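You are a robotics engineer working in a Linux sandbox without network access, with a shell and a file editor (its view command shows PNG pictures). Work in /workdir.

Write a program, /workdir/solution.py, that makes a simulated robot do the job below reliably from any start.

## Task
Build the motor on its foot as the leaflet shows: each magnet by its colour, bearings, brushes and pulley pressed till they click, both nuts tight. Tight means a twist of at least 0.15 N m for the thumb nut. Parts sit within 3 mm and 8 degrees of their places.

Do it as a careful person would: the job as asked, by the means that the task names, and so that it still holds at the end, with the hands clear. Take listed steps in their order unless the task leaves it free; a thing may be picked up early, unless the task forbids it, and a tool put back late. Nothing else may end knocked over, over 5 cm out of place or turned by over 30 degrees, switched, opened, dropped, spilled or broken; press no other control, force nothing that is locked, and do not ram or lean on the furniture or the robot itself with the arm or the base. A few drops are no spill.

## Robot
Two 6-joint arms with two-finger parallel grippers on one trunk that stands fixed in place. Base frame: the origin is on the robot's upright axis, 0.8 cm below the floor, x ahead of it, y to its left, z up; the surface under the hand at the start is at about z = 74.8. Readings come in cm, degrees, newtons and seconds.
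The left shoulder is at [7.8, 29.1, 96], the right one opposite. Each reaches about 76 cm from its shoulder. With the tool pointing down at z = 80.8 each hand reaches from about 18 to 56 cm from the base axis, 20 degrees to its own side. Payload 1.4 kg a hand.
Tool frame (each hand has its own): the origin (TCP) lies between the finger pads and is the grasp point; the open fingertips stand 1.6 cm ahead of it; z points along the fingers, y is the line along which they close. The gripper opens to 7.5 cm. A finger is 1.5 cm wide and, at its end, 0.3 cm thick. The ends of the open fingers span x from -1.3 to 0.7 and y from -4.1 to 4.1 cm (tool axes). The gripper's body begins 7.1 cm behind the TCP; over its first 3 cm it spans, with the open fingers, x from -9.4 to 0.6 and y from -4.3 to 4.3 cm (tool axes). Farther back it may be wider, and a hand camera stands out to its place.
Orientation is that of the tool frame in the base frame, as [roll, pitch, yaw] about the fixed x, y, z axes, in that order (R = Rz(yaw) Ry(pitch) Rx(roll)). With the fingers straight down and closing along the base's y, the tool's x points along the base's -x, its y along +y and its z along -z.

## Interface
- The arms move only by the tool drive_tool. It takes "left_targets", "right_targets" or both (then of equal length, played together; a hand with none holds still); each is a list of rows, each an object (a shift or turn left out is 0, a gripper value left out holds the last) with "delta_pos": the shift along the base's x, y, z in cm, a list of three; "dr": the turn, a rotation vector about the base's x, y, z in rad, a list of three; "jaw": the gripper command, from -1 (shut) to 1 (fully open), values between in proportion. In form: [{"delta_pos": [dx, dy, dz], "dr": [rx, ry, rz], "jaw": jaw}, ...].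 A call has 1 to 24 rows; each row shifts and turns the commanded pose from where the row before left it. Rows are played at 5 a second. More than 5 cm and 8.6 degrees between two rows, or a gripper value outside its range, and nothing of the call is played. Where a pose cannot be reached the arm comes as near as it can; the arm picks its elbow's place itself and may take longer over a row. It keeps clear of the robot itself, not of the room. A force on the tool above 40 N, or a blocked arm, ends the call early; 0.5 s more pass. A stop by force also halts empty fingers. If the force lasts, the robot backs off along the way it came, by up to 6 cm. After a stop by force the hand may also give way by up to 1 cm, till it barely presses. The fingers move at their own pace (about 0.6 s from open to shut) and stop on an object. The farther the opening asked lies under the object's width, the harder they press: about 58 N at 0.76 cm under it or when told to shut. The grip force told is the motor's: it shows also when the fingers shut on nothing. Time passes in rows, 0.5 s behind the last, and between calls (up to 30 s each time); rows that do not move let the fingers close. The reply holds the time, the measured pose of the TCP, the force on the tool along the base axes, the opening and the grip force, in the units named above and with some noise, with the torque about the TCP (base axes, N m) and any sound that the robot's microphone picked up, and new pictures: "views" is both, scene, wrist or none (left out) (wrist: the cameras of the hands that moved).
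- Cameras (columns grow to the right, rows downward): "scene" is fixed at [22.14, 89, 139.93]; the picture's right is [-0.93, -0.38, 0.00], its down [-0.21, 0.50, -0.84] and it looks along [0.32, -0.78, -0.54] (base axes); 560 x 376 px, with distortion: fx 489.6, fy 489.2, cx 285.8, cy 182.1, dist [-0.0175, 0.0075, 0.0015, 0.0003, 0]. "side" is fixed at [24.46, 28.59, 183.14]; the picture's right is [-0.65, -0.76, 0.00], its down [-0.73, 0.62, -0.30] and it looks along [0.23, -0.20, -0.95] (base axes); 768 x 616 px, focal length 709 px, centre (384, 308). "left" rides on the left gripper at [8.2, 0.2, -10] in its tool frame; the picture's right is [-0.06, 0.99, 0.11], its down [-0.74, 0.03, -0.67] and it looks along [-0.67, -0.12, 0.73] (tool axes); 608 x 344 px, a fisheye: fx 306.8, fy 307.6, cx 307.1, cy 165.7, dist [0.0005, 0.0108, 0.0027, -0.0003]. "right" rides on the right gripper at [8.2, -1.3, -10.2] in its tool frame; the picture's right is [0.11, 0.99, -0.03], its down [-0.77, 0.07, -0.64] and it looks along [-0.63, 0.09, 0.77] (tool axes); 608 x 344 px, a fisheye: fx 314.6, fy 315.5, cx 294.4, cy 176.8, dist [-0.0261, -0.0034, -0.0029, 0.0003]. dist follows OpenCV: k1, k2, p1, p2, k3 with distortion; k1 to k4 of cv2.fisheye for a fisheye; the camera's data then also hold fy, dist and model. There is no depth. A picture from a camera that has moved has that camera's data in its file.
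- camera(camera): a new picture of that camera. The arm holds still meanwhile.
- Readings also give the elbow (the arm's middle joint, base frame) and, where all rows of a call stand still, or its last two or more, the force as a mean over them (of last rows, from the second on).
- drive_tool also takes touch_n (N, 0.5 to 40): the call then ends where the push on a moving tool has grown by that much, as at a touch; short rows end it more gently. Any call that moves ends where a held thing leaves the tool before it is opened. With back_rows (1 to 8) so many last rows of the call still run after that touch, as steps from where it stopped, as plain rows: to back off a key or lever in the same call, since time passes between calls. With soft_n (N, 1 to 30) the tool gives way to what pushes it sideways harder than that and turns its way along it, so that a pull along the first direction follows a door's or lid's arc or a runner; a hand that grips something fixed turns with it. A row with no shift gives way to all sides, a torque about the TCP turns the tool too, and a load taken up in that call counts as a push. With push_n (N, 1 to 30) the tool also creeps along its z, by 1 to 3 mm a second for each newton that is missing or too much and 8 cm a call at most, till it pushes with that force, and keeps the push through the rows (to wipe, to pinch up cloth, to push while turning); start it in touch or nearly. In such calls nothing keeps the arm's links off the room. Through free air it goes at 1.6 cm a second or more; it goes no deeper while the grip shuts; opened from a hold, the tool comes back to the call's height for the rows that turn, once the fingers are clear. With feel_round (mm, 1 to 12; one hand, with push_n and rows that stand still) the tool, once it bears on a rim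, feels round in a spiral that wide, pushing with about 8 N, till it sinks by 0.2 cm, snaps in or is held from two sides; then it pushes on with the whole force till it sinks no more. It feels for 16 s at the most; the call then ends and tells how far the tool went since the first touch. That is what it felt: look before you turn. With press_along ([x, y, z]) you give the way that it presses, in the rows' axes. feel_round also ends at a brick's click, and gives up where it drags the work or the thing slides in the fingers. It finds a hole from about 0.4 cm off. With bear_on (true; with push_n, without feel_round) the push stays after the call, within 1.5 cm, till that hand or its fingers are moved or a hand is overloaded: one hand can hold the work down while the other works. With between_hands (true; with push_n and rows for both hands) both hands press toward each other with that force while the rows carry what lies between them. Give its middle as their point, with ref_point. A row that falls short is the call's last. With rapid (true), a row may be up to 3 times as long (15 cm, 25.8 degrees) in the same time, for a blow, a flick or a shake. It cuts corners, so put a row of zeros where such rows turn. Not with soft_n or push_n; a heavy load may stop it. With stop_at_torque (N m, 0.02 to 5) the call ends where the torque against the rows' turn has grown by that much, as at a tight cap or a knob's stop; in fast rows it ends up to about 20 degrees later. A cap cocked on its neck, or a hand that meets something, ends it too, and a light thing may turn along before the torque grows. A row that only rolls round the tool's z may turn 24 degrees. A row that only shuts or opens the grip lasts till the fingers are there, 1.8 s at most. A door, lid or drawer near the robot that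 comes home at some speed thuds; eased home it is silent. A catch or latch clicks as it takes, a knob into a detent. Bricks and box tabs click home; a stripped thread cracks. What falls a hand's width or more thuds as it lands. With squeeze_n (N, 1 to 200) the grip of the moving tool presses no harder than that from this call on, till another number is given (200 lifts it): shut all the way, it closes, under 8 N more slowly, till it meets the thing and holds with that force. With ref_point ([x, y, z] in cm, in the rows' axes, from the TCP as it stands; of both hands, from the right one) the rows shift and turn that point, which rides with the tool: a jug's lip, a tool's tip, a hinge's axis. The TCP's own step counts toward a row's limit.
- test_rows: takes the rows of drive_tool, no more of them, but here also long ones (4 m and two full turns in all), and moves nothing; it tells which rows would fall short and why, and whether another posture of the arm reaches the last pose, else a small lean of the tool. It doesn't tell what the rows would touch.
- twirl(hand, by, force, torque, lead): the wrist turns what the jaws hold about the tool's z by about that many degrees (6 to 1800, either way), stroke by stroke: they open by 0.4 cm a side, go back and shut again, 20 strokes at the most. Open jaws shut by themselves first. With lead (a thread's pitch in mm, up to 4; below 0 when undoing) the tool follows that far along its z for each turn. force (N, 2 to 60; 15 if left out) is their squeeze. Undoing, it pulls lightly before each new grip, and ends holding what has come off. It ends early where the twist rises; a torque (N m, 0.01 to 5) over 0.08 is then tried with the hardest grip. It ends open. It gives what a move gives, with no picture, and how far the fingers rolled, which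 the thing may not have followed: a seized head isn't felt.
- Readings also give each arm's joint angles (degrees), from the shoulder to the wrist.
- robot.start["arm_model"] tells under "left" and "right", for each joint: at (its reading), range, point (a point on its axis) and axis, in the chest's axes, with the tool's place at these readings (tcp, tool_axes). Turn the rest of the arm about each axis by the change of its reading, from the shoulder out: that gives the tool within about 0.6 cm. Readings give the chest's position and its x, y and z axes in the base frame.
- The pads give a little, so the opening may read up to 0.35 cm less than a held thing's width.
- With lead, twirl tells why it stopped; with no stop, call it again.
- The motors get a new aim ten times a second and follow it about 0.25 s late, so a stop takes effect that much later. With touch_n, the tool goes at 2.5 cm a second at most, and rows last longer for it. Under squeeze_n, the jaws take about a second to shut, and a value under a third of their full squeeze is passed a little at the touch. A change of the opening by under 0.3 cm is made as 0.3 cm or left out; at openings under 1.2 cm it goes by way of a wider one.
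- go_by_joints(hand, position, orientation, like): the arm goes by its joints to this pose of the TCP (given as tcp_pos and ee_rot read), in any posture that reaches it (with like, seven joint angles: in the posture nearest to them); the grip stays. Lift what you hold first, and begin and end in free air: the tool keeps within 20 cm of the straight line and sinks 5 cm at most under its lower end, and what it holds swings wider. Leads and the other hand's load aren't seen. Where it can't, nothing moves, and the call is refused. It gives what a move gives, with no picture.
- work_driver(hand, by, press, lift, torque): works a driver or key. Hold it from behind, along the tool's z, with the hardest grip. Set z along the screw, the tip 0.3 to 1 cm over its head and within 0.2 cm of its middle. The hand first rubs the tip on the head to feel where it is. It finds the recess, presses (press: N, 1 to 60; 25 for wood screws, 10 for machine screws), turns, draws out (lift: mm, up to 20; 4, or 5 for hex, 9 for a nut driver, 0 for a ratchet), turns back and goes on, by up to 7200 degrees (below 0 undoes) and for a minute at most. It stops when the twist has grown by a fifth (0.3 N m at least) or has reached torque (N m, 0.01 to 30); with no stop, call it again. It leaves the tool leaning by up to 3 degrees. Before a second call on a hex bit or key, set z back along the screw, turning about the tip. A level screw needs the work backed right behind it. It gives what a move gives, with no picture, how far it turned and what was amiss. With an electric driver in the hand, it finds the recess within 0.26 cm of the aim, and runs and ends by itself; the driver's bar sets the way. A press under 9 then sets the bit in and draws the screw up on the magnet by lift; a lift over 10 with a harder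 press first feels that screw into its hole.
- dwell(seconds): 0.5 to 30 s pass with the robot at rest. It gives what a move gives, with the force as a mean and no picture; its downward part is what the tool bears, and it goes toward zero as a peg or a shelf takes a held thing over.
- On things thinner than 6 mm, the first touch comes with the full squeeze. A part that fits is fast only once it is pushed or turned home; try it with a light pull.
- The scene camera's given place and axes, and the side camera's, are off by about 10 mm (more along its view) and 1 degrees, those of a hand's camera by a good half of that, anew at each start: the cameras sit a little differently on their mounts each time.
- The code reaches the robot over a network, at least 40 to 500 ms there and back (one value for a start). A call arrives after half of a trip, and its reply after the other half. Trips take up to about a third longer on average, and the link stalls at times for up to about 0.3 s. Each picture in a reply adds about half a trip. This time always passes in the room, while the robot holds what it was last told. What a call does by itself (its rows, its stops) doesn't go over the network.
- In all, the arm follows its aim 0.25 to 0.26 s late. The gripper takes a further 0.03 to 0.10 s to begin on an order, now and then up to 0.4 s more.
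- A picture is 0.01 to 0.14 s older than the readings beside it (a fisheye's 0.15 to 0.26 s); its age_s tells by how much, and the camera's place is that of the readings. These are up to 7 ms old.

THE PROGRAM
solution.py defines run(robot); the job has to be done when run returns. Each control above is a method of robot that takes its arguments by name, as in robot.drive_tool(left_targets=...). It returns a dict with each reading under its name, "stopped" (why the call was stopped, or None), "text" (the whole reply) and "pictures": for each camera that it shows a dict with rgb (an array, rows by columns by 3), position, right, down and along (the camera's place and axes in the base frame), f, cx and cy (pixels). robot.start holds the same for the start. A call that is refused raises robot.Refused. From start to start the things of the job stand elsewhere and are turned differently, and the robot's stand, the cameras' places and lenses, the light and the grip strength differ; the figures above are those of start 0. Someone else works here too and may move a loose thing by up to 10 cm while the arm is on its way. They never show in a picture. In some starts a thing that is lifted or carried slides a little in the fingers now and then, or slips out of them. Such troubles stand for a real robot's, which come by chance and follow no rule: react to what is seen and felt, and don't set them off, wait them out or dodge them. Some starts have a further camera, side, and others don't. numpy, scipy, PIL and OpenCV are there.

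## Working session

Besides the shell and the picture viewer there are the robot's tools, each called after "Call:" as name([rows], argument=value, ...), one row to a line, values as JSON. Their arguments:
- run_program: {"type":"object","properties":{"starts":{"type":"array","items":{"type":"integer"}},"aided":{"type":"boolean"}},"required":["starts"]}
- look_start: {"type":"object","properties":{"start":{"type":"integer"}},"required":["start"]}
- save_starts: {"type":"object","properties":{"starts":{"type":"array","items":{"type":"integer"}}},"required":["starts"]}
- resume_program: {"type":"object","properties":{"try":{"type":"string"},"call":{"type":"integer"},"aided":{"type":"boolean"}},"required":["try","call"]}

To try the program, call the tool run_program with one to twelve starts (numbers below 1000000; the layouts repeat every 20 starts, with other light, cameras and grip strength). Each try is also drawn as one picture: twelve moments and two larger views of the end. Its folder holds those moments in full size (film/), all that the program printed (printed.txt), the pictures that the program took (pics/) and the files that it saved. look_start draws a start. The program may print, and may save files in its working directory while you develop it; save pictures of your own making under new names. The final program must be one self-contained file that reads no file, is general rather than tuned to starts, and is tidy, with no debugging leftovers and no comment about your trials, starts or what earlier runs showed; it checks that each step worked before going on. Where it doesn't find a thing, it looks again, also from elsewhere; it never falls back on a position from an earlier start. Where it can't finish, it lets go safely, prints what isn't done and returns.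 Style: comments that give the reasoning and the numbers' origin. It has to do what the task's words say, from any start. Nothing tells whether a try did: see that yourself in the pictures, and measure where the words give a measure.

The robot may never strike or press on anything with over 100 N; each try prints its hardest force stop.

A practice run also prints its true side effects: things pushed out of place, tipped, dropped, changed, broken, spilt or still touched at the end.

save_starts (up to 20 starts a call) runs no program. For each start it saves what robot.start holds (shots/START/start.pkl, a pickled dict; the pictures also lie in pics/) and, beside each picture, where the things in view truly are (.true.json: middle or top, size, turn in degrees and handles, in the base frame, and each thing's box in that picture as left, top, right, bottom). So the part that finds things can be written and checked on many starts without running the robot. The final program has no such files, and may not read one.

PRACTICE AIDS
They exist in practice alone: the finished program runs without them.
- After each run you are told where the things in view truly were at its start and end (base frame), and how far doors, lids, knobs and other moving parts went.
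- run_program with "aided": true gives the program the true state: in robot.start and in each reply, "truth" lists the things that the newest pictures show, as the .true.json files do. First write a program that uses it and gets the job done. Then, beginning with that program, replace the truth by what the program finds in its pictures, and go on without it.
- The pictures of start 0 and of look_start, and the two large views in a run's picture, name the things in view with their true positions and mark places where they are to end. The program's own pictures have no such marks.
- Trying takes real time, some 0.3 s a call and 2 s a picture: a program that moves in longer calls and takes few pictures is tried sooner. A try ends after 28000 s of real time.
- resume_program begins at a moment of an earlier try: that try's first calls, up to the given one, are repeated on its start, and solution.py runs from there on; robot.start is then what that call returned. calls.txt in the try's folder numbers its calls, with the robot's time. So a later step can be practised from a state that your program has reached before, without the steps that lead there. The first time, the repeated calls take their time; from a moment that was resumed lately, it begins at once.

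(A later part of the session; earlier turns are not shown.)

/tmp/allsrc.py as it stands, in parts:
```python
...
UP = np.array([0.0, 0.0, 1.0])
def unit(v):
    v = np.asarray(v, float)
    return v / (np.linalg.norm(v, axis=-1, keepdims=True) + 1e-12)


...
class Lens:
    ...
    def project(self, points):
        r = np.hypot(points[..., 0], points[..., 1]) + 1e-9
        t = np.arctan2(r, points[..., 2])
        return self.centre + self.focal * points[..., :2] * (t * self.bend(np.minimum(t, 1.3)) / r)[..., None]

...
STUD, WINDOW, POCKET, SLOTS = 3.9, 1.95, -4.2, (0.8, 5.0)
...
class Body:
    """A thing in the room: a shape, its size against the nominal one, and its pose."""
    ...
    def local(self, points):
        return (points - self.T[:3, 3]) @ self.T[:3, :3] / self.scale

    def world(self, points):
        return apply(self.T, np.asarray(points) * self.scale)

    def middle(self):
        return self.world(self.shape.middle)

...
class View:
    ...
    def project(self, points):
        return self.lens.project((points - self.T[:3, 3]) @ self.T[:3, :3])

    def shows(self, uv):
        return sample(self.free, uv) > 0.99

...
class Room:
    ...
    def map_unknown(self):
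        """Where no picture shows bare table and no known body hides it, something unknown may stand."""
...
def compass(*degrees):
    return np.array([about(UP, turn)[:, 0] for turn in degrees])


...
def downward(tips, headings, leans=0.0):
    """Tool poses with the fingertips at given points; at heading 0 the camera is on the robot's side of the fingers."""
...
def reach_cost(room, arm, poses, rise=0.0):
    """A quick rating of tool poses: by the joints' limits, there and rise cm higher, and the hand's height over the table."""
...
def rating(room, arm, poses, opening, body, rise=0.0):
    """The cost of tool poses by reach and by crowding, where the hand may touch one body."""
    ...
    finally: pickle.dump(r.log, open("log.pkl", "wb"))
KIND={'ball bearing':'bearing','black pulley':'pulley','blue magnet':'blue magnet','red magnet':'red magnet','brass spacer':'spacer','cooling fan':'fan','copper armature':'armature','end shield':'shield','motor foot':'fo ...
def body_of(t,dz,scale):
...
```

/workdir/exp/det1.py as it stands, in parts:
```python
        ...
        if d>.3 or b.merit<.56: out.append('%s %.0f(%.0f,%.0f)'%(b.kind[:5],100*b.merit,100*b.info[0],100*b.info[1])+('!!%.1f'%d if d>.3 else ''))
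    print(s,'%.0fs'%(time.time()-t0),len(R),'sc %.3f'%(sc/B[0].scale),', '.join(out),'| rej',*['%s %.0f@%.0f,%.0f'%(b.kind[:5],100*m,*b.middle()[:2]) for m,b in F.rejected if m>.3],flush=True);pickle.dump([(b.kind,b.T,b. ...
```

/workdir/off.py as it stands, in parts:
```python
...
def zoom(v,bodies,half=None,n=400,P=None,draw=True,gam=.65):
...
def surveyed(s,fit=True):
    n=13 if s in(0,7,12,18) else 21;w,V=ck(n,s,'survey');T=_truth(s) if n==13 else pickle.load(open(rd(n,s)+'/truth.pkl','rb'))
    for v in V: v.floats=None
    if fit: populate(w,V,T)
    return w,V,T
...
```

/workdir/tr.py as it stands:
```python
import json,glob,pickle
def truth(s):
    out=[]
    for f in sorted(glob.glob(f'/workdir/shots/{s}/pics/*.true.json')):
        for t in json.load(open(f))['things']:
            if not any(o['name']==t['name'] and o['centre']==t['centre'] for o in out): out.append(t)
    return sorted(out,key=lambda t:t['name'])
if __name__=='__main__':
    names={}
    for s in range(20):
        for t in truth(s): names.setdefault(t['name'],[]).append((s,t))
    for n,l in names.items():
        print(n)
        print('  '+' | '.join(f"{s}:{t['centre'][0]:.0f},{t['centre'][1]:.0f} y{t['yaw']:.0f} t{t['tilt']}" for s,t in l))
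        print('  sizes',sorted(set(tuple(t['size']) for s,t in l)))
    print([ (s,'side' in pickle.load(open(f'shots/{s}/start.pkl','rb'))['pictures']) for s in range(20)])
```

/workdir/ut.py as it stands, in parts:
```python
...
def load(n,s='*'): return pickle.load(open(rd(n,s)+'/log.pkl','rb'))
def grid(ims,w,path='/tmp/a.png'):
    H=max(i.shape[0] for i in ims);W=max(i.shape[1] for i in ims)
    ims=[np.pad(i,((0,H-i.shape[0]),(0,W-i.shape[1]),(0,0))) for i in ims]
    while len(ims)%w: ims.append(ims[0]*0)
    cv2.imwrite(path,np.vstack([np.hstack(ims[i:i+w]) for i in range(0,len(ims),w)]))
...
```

```bash
cd /workdir && cat mock.py exp/mockx.py off.py ed.py; ls runs | tail -30 | tr '\n' ' '; for d in runs/022*; do echo $d; grep -A8 "scoop" $d/say.txt | cut -c1-200| head -30; done
```

```text
"""dry run of solution.py: kinematic robot, vision stubbed. usage: mock.py START [RUN CALL]"""
import sys,os,pickle,glob
S=int(sys.argv[1]);os.makedirs(f'/tmp/mock_start{S}',exist_ok=True);sys.path.insert(0,'/workdir')
from tr import truth as _truth
exec(compile(open('/workdir/solution.py').read(),'/workdir/solution.py','exec'));os.chdir(f'/tmp/mock_start{S}')
if os.path.exists('say.txt'):os.remove('say.txt')
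def band(q): return (FRICTION*Arm.loads(0,q)).sum(0)
class Mock:
    class Refused(Exception):pass
    def __init__(s):
        s.start=pickle.load(open(f'/workdir/shots/{S%20}/start.pkl','rb'));s.start['truth']=_truth(S%20)
        s.k={x:Kinematics(s.start,x) for x in('left','right')};s.q={x:np.array(s.start[x+'_joint angles'])[[0,1,3,4,5,6]] for x in s.k}
        s.c={x:s.k[x].forward(s.q[x]) for x in s.k};s.w={x:7.5 for x in s.k};s.t=0
    def reply(s,text=''):
        o=dict(stopped=None,text=text,clock=s.t,pictures={})
        for x,k in s.k.items():
            T=k.forward(s.q[x]);o.update({x+'_tcp_pos':T[:3,3],x+'_ee_rot':Rotation.from_matrix(T[:3,:3]).as_euler('xyz',True),x+'_joint angles':np.insert(s.q[x],2,0),x+'_grip_width':s.w[x],x+'_grip_force':0,x+'_contact_force':[0,0,0],x+'_wrist_torque':[0,0,0]})
        return o
    def drive_tool(s,**k):
        text=''
        for x in s.k:
            rows=k.get(x+'_targets',[]);assert len(rows)<=24
            for r in rows:
                assert np.linalg.norm(r['delta_pos'])<=5 and np.linalg.norm(r['dr'])<=.15,r
                s.c[x]=moved(s.c[x],np.r_[r['dr'],r['delta_pos']]);c,m=s.k[x].solve(s.c[x]);s.t+=.2
                if m<0:text='out of reach'
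                s.q[x]=np.clip(s.q[x],c-band(c),c+band(c))
                if 'jaw' in r: s.w[x]=max((r['jaw']+1)*3.75,EXPECT.pop(x,0) if r['jaw']<-.99 else 0)
        s.t+=.7;return s.reply(text)
    def camera(s,camera): return dict(stopped=None,text='',pictures={camera:s.start['pictures'][camera]})
    def __getattr__(s,n): return lambda **k:s.reply()
EXPECT={};M=Mock()
_vi=View.__init__
def vi(s,arm,p): _vi(s,arm,p);s.q=arm.q;s.T=s.predicted()
View.__init__=vi
def reg(s,v,hidden=None): v.information=np.linalg.inv(v.doubt());v.patches=50
Table.register=reg
def align(profiles,pivot,basis,offset,search,zoom=0): return np.zeros(basis.shape[1]),np.eye(basis.shape[1])*.01,.5,1.
def cal(s,arms,views): s.z=[t for t in M.start['truth'] if t['name']=='motor foot'][0]['foot_top_z'][0];s.weight+=1
Table.calibrate=cal
def find_mount(a,v):pass
_pick=Worker.pinch
def pk(s,g,*a,**k): EXPECT[g.arm.side]=g.width-.05;return _pick(s,g,*a,**k)
Worker.pinch=pk
_rs=restore
def restore(p):
    o=_rs(p);w=o[0] if isinstance(o,tuple) else o
    for a in w.arms: M.q[a.side]=a.q.copy();M.c[a.side]=M.k[a.side].forward(a.command);M.w[a.side]=a.width
    return o
def checkpoint(*a):pass
def snap(*a):pass
if os.path.exists('/workdir/exp/mockx.py'):exec(open('/workdir/exp/mockx.py').read())
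pickle.dump=lambda *a:0
run(M);L=open('say.txt').read().split('\n');print('\n'.join(l[:170] for l in L[-int(os.environ.get('N',8)):]))
_route=Room.route
def route(s,arm,goal,width):
    o=_route(s,arm,goal,width)
    if o is None:
        for q in (arm.angles(),goal):
            B=arm_balls(arm,q,width);g=s.gaps(B,(arm.held,));print('NOROUTE',arm.side,q.round(),arm.kin.solve(arm.kin.forward(q))[1].round(),g.min().round(2),g.argmin(),B[g.argmin()],s.arm_gaps(arm,B).min().round(1))
    return o
Room.route=route
Arm.strain=lambda s,q,f:np.zeros(6)
_play=Arm.play
def play(s,c,jaw=None,push=None,**k):
    o=_play(s,c,jaw,push,**k)
    if push is not None and push[2]<-10: s.reply['heard']='snap'
    return o
Arm.play=play

_ol=outlooks
def outlooks(room,arm,point,rng,*a,**k):
    o=_ol(room,arm,point,rng,*a,**k)
    if len(o)<3: print('OUTLOOKS',len(o),arm.side,point,arm.other.angles().round(),arm.other.tool()[:3,0].round(2))
    return o

_ti=Transfer.__init__
def ti(s,*a):
    try:_ti(s,*a)
    except Failure:
        F=np.isfinite(s.costs);print('TRANSFER fail',s.body.kind,s.body.T[:3,3],'start ok',F[0].sum(),'tested',s.tested[0].sum(),'goal ok',F[s.final].sum(),'stops',F[1:][~s.final[1:]].sum(),len(s.poses),'onward',s.onward[0],np.isfinite(s.onward).sum());raise
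Transfer.__init__=ti

def land(s,arm,point=TIP): s.lower(arm,.5)
Worker.land=land

def take_stock(w,views,*a):
    if not w.motor:
        if S%20 in [*range(15),18]:
            o=_rs(f'/workdir/runs/{13 if S%20 in(0,7,12,18) else 21:03d}_start{S%20}/ck_survey.pkl')[0];w.table.weight=o.table.weight;w.table.z=o.table.z
            w.room.bodies=[Body(*b) for b in pickle.load(open(f'/tmp/found{S%20}.pkl','rb'))];w.scale=w.room.bodies[0].scale;w.room.map_unknown()
        else: populate(w,views,M.start['truth'])
        w.motor=[part(w,'foot')];w.rng=np.random.default_rng(S)
Worker.take_stock=take_stock
Worker.look_again=lambda w:0
Worker.forget=lambda w,b:0
Finder.__init__=lambda *a:None
Finder.collect=lambda *a:[]
_sc=Worker.scoop
def sc(w,*a): EXPECT.update(left=1.1,right=1.1);_sc(w,*a);EXPECT.clear()
Worker.scoop=sc
_sw=Job.swing
def sw(w,arm,p,*a,**k):
    _sw(w,arm,p,*a,**k)
    if k: arm.torque=np.array([0,0,.15+max(0,9.15-w.motor[0].local(p)[2])*8])
Job.swing=sw
def play(s,c,jaw=None,push=None,**k):
    o=_play(s,c,jaw,push,**k)
    if push is not None and push[2]<(-4 if s.held and s.held.tried else -12): s.clicks+=1
    return o
Arm.play=play
import sys;sys.path.insert(0,'/workdir')
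from ut import *
_s=''.join(open(f).read() for f in sorted(glob.glob('/workdir/src/*.py'))+['/workdir/exp/dev.py']);open('/tmp/allsrc.py','w').write(_s);exec(compile(_s,'/tmp/allsrc.py','exec'))
def say(*a): print(*a)
def ck(n,s,name): return restore(rd(n,s)+f'/ck_{name}.pkl')
def zoom(v,bodies,half=None,n=400,P=None,draw=True,gam=.65):
    P=bodies[0].middle() if P is None else P;half=half or bodies[0].shape.radius*1.05
    c=v.T[:3,3];z=unit(P-c);x=unit(np.cross(z,UP));y=np.cross(z,x)
    g=np.linspace(-half,half,n);U,W=np.meshgrid(g,g)
    uv=v.project(P+U[...,None]*x+W[...,None]*y).astype(np.float32)
    im=cv2.remap(np.ascontiguousarray(v.rgb[:,:,::-1]),uv,None,cv2.INTER_LANCZOS4);im=(255*(im/255.)**gam).astype(np.uint8)
    for b in bodies if draw else ():
        p,_=b.edges(c);p=p[unhidden(v,p,[o for o in bodies if o is not b])]-c;p=p*(np.linalg.norm(P-c)/(p@z))[:,None]
        for a in (np.c_[p@x,p@y]/half+1)/2*(n-1): cv2.circle(im,tuple(int(k) for k in a*16),14,(255,0,255),-1,cv2.LINE_AA,4)
    return im
def mosaic(tb,V):
    S=np.zeros(MAP_SIZE[::-1]+(3,));W=np.zeros(MAP_SIZE[::-1])
    for v in V:
        uv,sh=tb.lookup(v);w=(cv2.remap(v.free,uv,None,cv2.INTER_LINEAR)>.99)*sh**6
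        S+=cv2.remap(v.rgb,uv,None,cv2.INTER_LINEAR)*w[...,None];W+=w
    return np.ascontiguousarray((S/(W[...,None]+1e-30))[...,::-1].astype(np.uint8).transpose(1,0,2)[::-1,::-1])
def snapshot(n,s,k): return restore(glob.glob(rd(n,s)+f'/snap_{k:02d}_*')[0])
def drawballs(im,v,P,half,B):
    c=v.T[:3,3];z=unit(P-c);x=unit(np.cross(z,UP));y=np.cross(z,x);n=len(im)
    p=B[:,:3]-c;k=np.linalg.norm(P-c)/(p@z);p=p*k[:,None]
    for a,r in zip((np.c_[p@x,p@y]/half+1)/2*(n-1),B[:,3]*k/half*n/2): cv2.circle(im,tuple(int(u) for u in a),int(abs(r)),(0,255,255),1,cv2.LINE_AA)
    return im
def joints(n,s,side,a,b,base=0):
    L=load(n,s);k=Kinematics(pickle.load(open(f'/workdir/shots/{s%20}/start.pkl','rb')),side);q0=None;c=np.zeros(6)
    for j in range(a-base,min(b-base+1,len(L))):
        nm,kk,o=L[j]
        if side+'_targets' not in kk: print(j+base,nm);continue
        q=np.array(o[side+'_joint angles'])[[0,1,3,4,5,6]]
        if q0 is None: q0=q;print(q0)
        else: c=c+sum(np.degrees(np.linalg.solve(k.jacobian(q),np.r_[r['dr'],r['delta_pos']])) for r in kk[side+'_targets'])
        print(j+base,len(kk[side+'_targets']),'c',' '.join('%5.1f'%x for x in c),' q',' '.join('%5.1f'%x for x in q-q0),'F',' '.join('%3.0f'%x for x in o[side+'_contact_force']))
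exec(open('/workdir/exp/aid.py').read())
from tr import truth as _truth
def surveyed(s,fit=True):
    n=13 if s in(0,7,12,18) else 21;w,V=ck(n,s,'survey');T=_truth(s) if n==13 else pickle.load(open(rd(n,s)+'/truth.pkl','rb'))
    for v in V: v.floats=None
    if fit: populate(w,V,T)
    return w,V,T
def nearest(V,b,n=3): return sorted([v for v in V if v.shows(v.project(b.middle()[None]))[0]],key=lambda v:np.linalg.norm(v.T[:3,3]-b.middle()))[:n]
SURVEYED=[*range(15),18]
def views_at(w,n,s,a,b,base=0):
    """rebuild the registered views of calls a..b"""
    import json
    L=load(n,s);cams=[i for i,l in enumerate(L) if l[0]=='camera']
    fs=sorted([f for f in glob.glob(rd(n,s)+'/pics/*.png') if not os.path.basename(f).startswith('000_')],key=lambda f:int(os.path.basename(f).split('_')[0]))[-len(cams):]
    out=[]
    for i,f in zip(cams,fs):
        if a<=i+base<=b:
            for arm in w.arms: arm.read([l[2] for l in L[:i] if 'left_ee_rot' in l[2]][-1]);arm.residue=np.zeros(6)
            arm=[x for x in w.arms if x.side==L[i][1]['camera']][0];assert arm.side in f
            J=json.load(open(f[:-3]+'json'));J['rgb']=cv2.imread(f)[:,:,::-1]
            v=View(arm,J);w.table.register(v);v.call=i+base;out.append(v)
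    return out
def sub(f,*pairs):
    s=open(f).read()
    for a,b in zip(pairs[::2],pairs[1::2]):
        assert s.count(a)==1,(f,a,s.count(a)); s=s.replace(a,b)
    open(f,'w').write(s)
def between(f,a,b,new):
    s=open(f).read();assert s.count(a)==1,(f,a,s.count(a));i=s.index(a);j=s.index(b,i+1) if b else len(s)
    open(f,'w').write(s[:i]+new+s[j:])
013_start18 013_start7 014_start12 015_start12 016_start12 017_start12 018_start12 019_start12 020_start12 021_start1 021_start10 021_start11 021_start13 021_start14 021_start2 021_start3 021_start4 021_start5 021_start6 021_start8 021_start9 022_start12 023_start0 023_start1 023_start2 023_start7 024_start2 025_start2 026_start2 027_start7 runs/022_start12
#870 t1485 ===== scoop
#880 t1503 scoop right -16 44 skew -0.03469785950320859 [ 0.01 -0.02 -0.02] 0.0 [-4.74  0.01  1.05]
#884 t1509   at 2.08 [-4.04  0.21  1.45] [-7.6 -3.3  5.1]
#887 t1513   at 1.78 [-4.02  0.31  1.33] [-13.7  -6.8   6.6]
#890 t1516   at 1.49 [-4.03  0.49  1.31] [-9.1 -4.9  5.5]
#894 t1518   width 0.0 1.09 skew 2 moved [0. 0. 0. 0.] sup 0.00
#896 t1524 FAIL the fingers missed the brush Traceback (most recent call last):
  File "solution.py", line 2075, in main
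    try: steps(w,'scoop brush2')
         ~~~~~^^^^^^^^^^^^^^^^^^
  File "solution.py", line 2071, in steps
    say('=====',n);globals()['s_'+n](w);checkpoint(n,w)
                   ~~~~~~~~~~~~~~~~~^^^
  File "solution.py", line 2063, in s_scoop
    b=loose(w,'brush');g=w.scoop(b,part(w,'block'));w.set_down(g,w.best_goal(g,np.array(w.stops(b))))
                         ~~~~~~~^^^^^^^^^^^^^^^^^^^
  File "solution.py", line 1627, in scoop
    return self.take_up(Grasp(arm, body, None, 1.18 * body.scale, opening, np.sign(arm.tool()[:3, 1] @ body.T[:3, 0]) * np.eye(3)[0]))
           ~~~~~~~~~~~~^^^^^^^^^^^^^^^^^^^^^^^^^^^^^^^^^^^^^^^^^^^^^^^^^^^^^^^^^^^^^^^^^^^^^^^^^^^^^^^^^^^^^^^^^^^^^^^^^^^^^^^^^^^^^^^
  File "solution.py", line 1639, in take_up
    raise Failure(f"the fingers missed the {body.kind}")
<run_path>.Failure: the fingers missed the brush

#896 t1524 ===== nut1
#896 t1524 fetch nut hops 1 cost 2.8 0.6s
```

```bash
cd /workdir && export OMP_NUM_THREADS=1 && cat > t_.py <<'E'
from off import *
for s in (1,12,13,14,15):
    T=_truth(s)
    bl=[t for t in T if t['name']=='parts block']
    f=[t for t in T if t['name']=='motor foot'][0]
    print(s,'scale %.3f'%(f['size'][0]/12.4),[(t['centre'],t['yaw'],t['size']) for t in bl])
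    for t in T:
        if 'brush' in t['name']: print('   ',t['centre'],t['yaw'],t['tilt'],t['size'],np.subtract(t['foot_top_z'],f['foot_top_z'][0]))
ims=[]
for s in (1,12,13,14):
    w,V,T=surveyed(s,False)
    B=[Body(*b) for b in pickle.load(open(f'/tmp/found{s}.pkl','rb'))]
    bl=[b for b in B if b.kind=='block'][0];br=min([b for b in B if b.kind=='brush'],key=lambda b:np.linalg.norm(bl.local(b.middle())-[POCKET,0,1]))
    print(s,bl.local(br.middle())-[POCKET,0,0],br.local(bl.world([POCKET,0,1])),br.T[2,:3])
    vs=sorted([v for v in V if v.shows(v.project(br.middle()[None]))[0]],key=lambda v:-unit(v.T[:3,3]-br.middle())[2])[:2]
    ims.append(np.vstack([zoom(v,[br,bl],2.6,n=280,P=bl.world([POCKET,0,1.5]),draw=False) for v in vs]))
cv2.imwrite('/tmp/a.png',np.hstack(ims))
E
python3 t_.py; sed -n 1,200p src/i_find.py | sed -n 150,200p
```

```text
            for turn in turns:
                body = Body(kind, pose(about(UP, turn) @ face), scale)
                body.T = shifted(grounded(body, place[2]), (place - body.middle()) * [1, 1, 0])
                which = which or self.witnesses(body)
                shares = self.overlap(body, which, shifts)
                trials.append((shares.max(), body.at(shifted(body.T, shifts[shares.argmax()])), which))
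            yield max(trials, key=lambda trial: trial[0])

    def confirm(self, body, which, sizing=False):
        """Fits a guess to the edges, and rates it by both outline and edges."""
        views = [self.views[k] for k in which]
        basis = on_table(0 if is_round(body) and upright(body) else 7, 0.12 + 0.05 * body.shape.radius)
        for _ in range(3 * sizing):
            body.scale *= Fit([body], views, basis, self.known, zoom=0.04).size
        fit = Fit([body], views, basis, self.known, rounds=4, zoom=0.015)
        body.info = (self.overlap(body, which, np.zeros((1, 3)))[0], fit.support)
        # A true part shows a third of its edges or more. Its plain underside has few that could be missed, so it has to fit better.
        return math.sqrt(body.info[0] * fit.support) * min(3 * fit.support, 1) * (0.8 if body.T[2, 2] < -0.7 else 1)

    def fits_in(self, body):
        inner = 0.8 * body.corners() + 0.2 * body.middle()
        return all(other.distance(inner).min() > -0.15 and np.linalg.norm(other.middle() - body.middle()) > 1.2 for other in self.known)

    def search(self, kind, scale, count):
        """Likely parts of a kind, as pairs of rating and body. Without a scale, their size is measured too."""
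        places, found = self.places(kind, count + 4), []
        for block in (body for body in self.known if body.kind == "block" and body.T[2, 2] > 0 and kind == "brush"):
            places = [block.world([POCKET, 0, 0.6]), *(block.world([x, 0, 0.8]) for x in SLOTS), *(p for p in places if block.distance(p[None])[0] > 0.3)]
        for place in places:
            guesses = list(self.guesses(kind, scale or 1.0, place))
            least = max(0.7 * max(share for share, _, _ in guesses), 0.2)
            rated = [(self.confirm(body, which, not scale), body) for share, body, which in guesses if share > least]
            found += sorted((pair for pair in rated if self.fits_in(pair[1])), key=lambda pair: pair[0])[-1:]
            if sum(merit > 0.55 for merit, _ in found) >= count:
                break
        return found

    def collect(self, wanted, scale, ratings=(SURE, LIKELY)):
        """Finds what it can of a list of kinds. Where two kinds claim one place, the better match has it."""
        wanted, found = list(wanted), []
        for least in ratings:
            rated = [pair for kind in dict.fromkeys(wanted) for pair in self.search(kind, scale, wanted.count(kind))]
            for merit, body in sorted(rated, key=lambda pair: -pair[0]):
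                if merit > least and body.kind in wanted and self.fits_in(body):
                    wanted.remove(body.kind)
                    found.append(body)
                    self.explain(body)
                    body.merit = merit
                elif self.fits_in(body):
                    self.rejected.append((merit, body))
        return foundTraceback (most recent call last):
  File "/workdir/t_.py", line 3, in <module>
    T=_truth(s)
      ^^^^^^
NameError: name '_truth' is not defined
```

View /tmp/a.png

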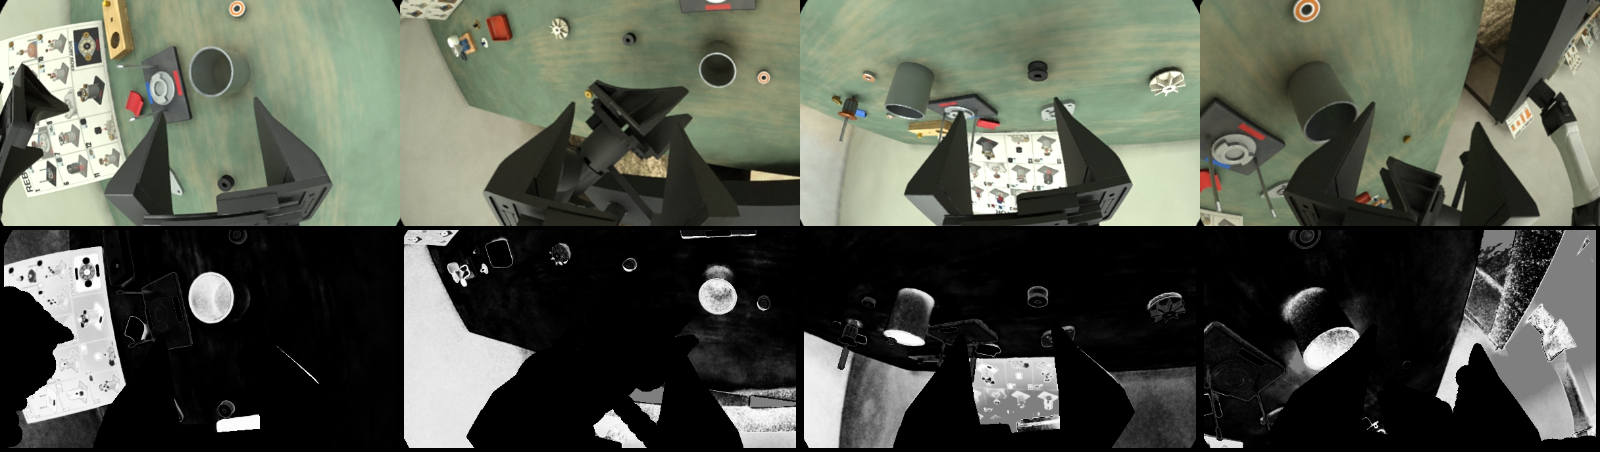

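```bash
cd /workdir && export OMP_NUM_THREADS=1 && sed -i 's/^from off import \*/from off import *\nfrom tr import truth as _truth/' t_.py && python3 t_.py
```

```text
1 scale 1.008 [([60.6, -27.9, 74.5], -100.0, [15.1, 6.0, 2.4])]
    [61.3, -23.8, 74.3] -130.0 90 [1.2, 0.8, 3.0] [0.6 1.4]
    [59.7, -32.8, 75.5] 80.0 0 [1.2, 0.8, 3.0] [0.7 3.7]
12 scale 0.927 [([64.0, -12.3, 74.8], -77.0, [14.0, 5.6, 2.2])]
    [63.0, -8.0, 74.6] 72.0 90 [1.1, 0.7, 2.7] [0.6 1.4]
    [65.0, -16.8, 75.7] 100.0 0 [1.1, 0.7, 2.7] [0.7 3.5]
13 scale 0.968 []
    [63.7, 3.1, 75.8] 172.0 90 [1.2, 0.8, 2.9] [0.6 1.4]
    [68.1, -10.0, 75.2] -28.0 90 [1.2, 0.8, 2.9] [0.  0.8]
14 scale 1.065 [([51.3, -13.3, 75.8], -96.0, [16.0, 6.4, 2.6])]
    [60.8, -11.8, 75.0] 75.0 90 [1.3, 0.9, 3.1] [0.  0.9]
    [51.9, -9.5, 75.6] -119.0 90 [1.3, 0.9, 3.1] [0.7 1.5]
15 scale 1.024 [([59.3, -16.7, 75.1], -84.0, [15.4, 6.2, 2.5])]
    [58.6, -12.0, 74.9] -42.0 90 [1.2, 0.8, 3.0] [0.6 1.4]
    [59.8, -21.9, 76.2] 96.0 0 [1.2, 0.8, 3.0] [0.8 3.8]
1 [0.08 0.01 1.  ] [-0.06  0.    1.53] [0. 1. 0.]
12 [-0.45 -0.03  1.  ] [-0.39  0.    1.7 ] [0. 1. 0.]
13 [-0.18 -0.26  1.  ] [-0.21  0.    1.25] [0. 1. 0.]
14 [0.65 0.2  1.  ] [-0.53 -0.    1.9 ] [0. 1. 0.]
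```

View /tmp/a.png

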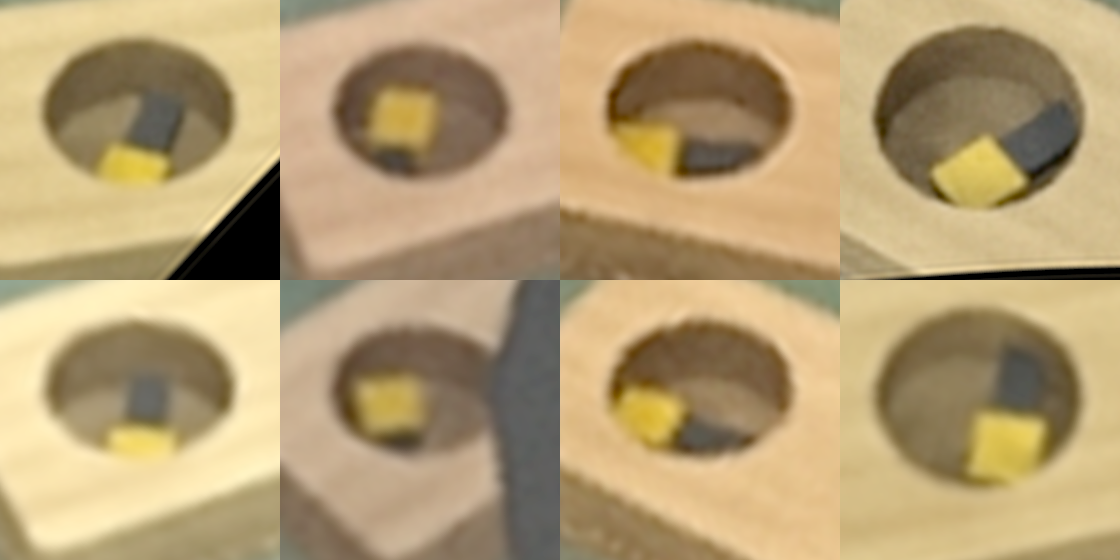

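```bash
cd /workdir && export OMP_NUM_THREADS=1 && cat > t_.py <<'E'
from off import *
for s in (0,1,2,3,4,5,7,8,9,11,12,13,14,18):
    w,V,T=surveyed(s,False)
    B=[Body(*b) for b in pickle.load(open(f'/tmp/found{s}.pkl','rb'))]
    bl=[b for b in B if b.kind=='block'][0]
    w.room.bodies=B;w.room.map_unknown();w.room.bodies=[bl]
    headings, leans = (a.ravel() for a in np.meshgrid(np.arange(-180, 180, 4), np.arange(8, 53, 4)))
    def poses(depth):
        aside = compass(*headings) * (0.027 * leans - 0.47)[:, None]
        return downward(bl.world([POCKET, 0, 2.4 - depth]) + aside + np.outer(0.6 * np.sin(np.radians(leans)), UP), headings, leans)
    o=[]
    for arm in w.arms:
        ok=np.isfinite(rating(w.room, arm, poses(.7), 2.2, bl)+reach_cost(w.room,arm,poses(1.7)))
        o.append('%s r%.0f '%(arm.side[0],np.linalg.norm((bl.world([POCKET,0,0])-arm.kin.base)[:2]))+' '.join('%d:[%d,%d]'%(l,headings[ok&(leans==l)].min(),headings[ok&(leans==l)].max()) for l in (12,24,36,48) if (ok&(leans==l)).any()))
    print(s,bl.world([POCKET,0,0])[:2].round(),*o)
E
python3 t_.py
```

```text
Traceback (most recent call last):
  File "/workdir/t_.py", line 6, in <module>
    w.room.bodies=B;w.room.map_unknown();w.room.bodies=[bl]
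                    ~~~~~~~~~~~~~~~~~~^^
  File "/tmp/allsrc.py", line 1172, in map_unknown
    self.accounted |= body.distance(cells + 0.5 * UP) < 1.5
    ^^^^^^^^^^^^^^
AttributeError: 'Room' object has no attribute 'accounted'
```

```bash
cd /workdir && export OMP_NUM_THREADS=1 && sed -i 's/w.room.bodies=B;/w.room=Room(w.table);w.room.bodies=B;/' t_.py && python3 t_.py
```

```text
0 [60. -7.] l r65 48:[-64,-4] r r58 36:[-28,72] 48:[-36,84]
1 [ 62. -23.] l r77  r r56 24:[-48,60] 36:[-60,76] 48:[-64,80]
2 [ 58. -19.] l r72  r r53 24:[-48,72] 36:[-60,80] 48:[-60,84]
3 [68.  6.] l r66 48:[-48,4] r r71 
4 [58. -3.] l r62 36:[-64,0] 48:[-84,16] r r58 36:[-20,76] 48:[-32,88]
5 [ 57. -21.] l r72  r r52 24:[-64,84] 36:[-68,88]
7 [ 59. -15.] l r69  r r55 24:[-40,76] 36:[-52,88] 48:[-56,88]
8 [ 63. -19.] l r75  r r58 36:[-40,60] 48:[-48,72]
9 [ 64. -16.] l r74  r r60 36:[-36,64] 48:[-44,76]
11 [61. -5.] l r65 48:[-64,0] r r60 36:[-4,52]
12 [63. -9.] l r69  r r61 36:[-8,52] 48:[-28,72]
13 [64.  3.] l r64 48:[-64,12] r r66 48:[4,52]
14 [52. -9.] l r60 36:[-80,0] 48:[-96,16] r r50 12:[-32,80] 24:[-56,104] 36:[-56,104] 48:[-56,104]
18 [54. 15.] l r51 12:[-128,92] 24:[-116,80] 36:[-108,72] 48:[-104,68] r r66 48:[24,56]
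```

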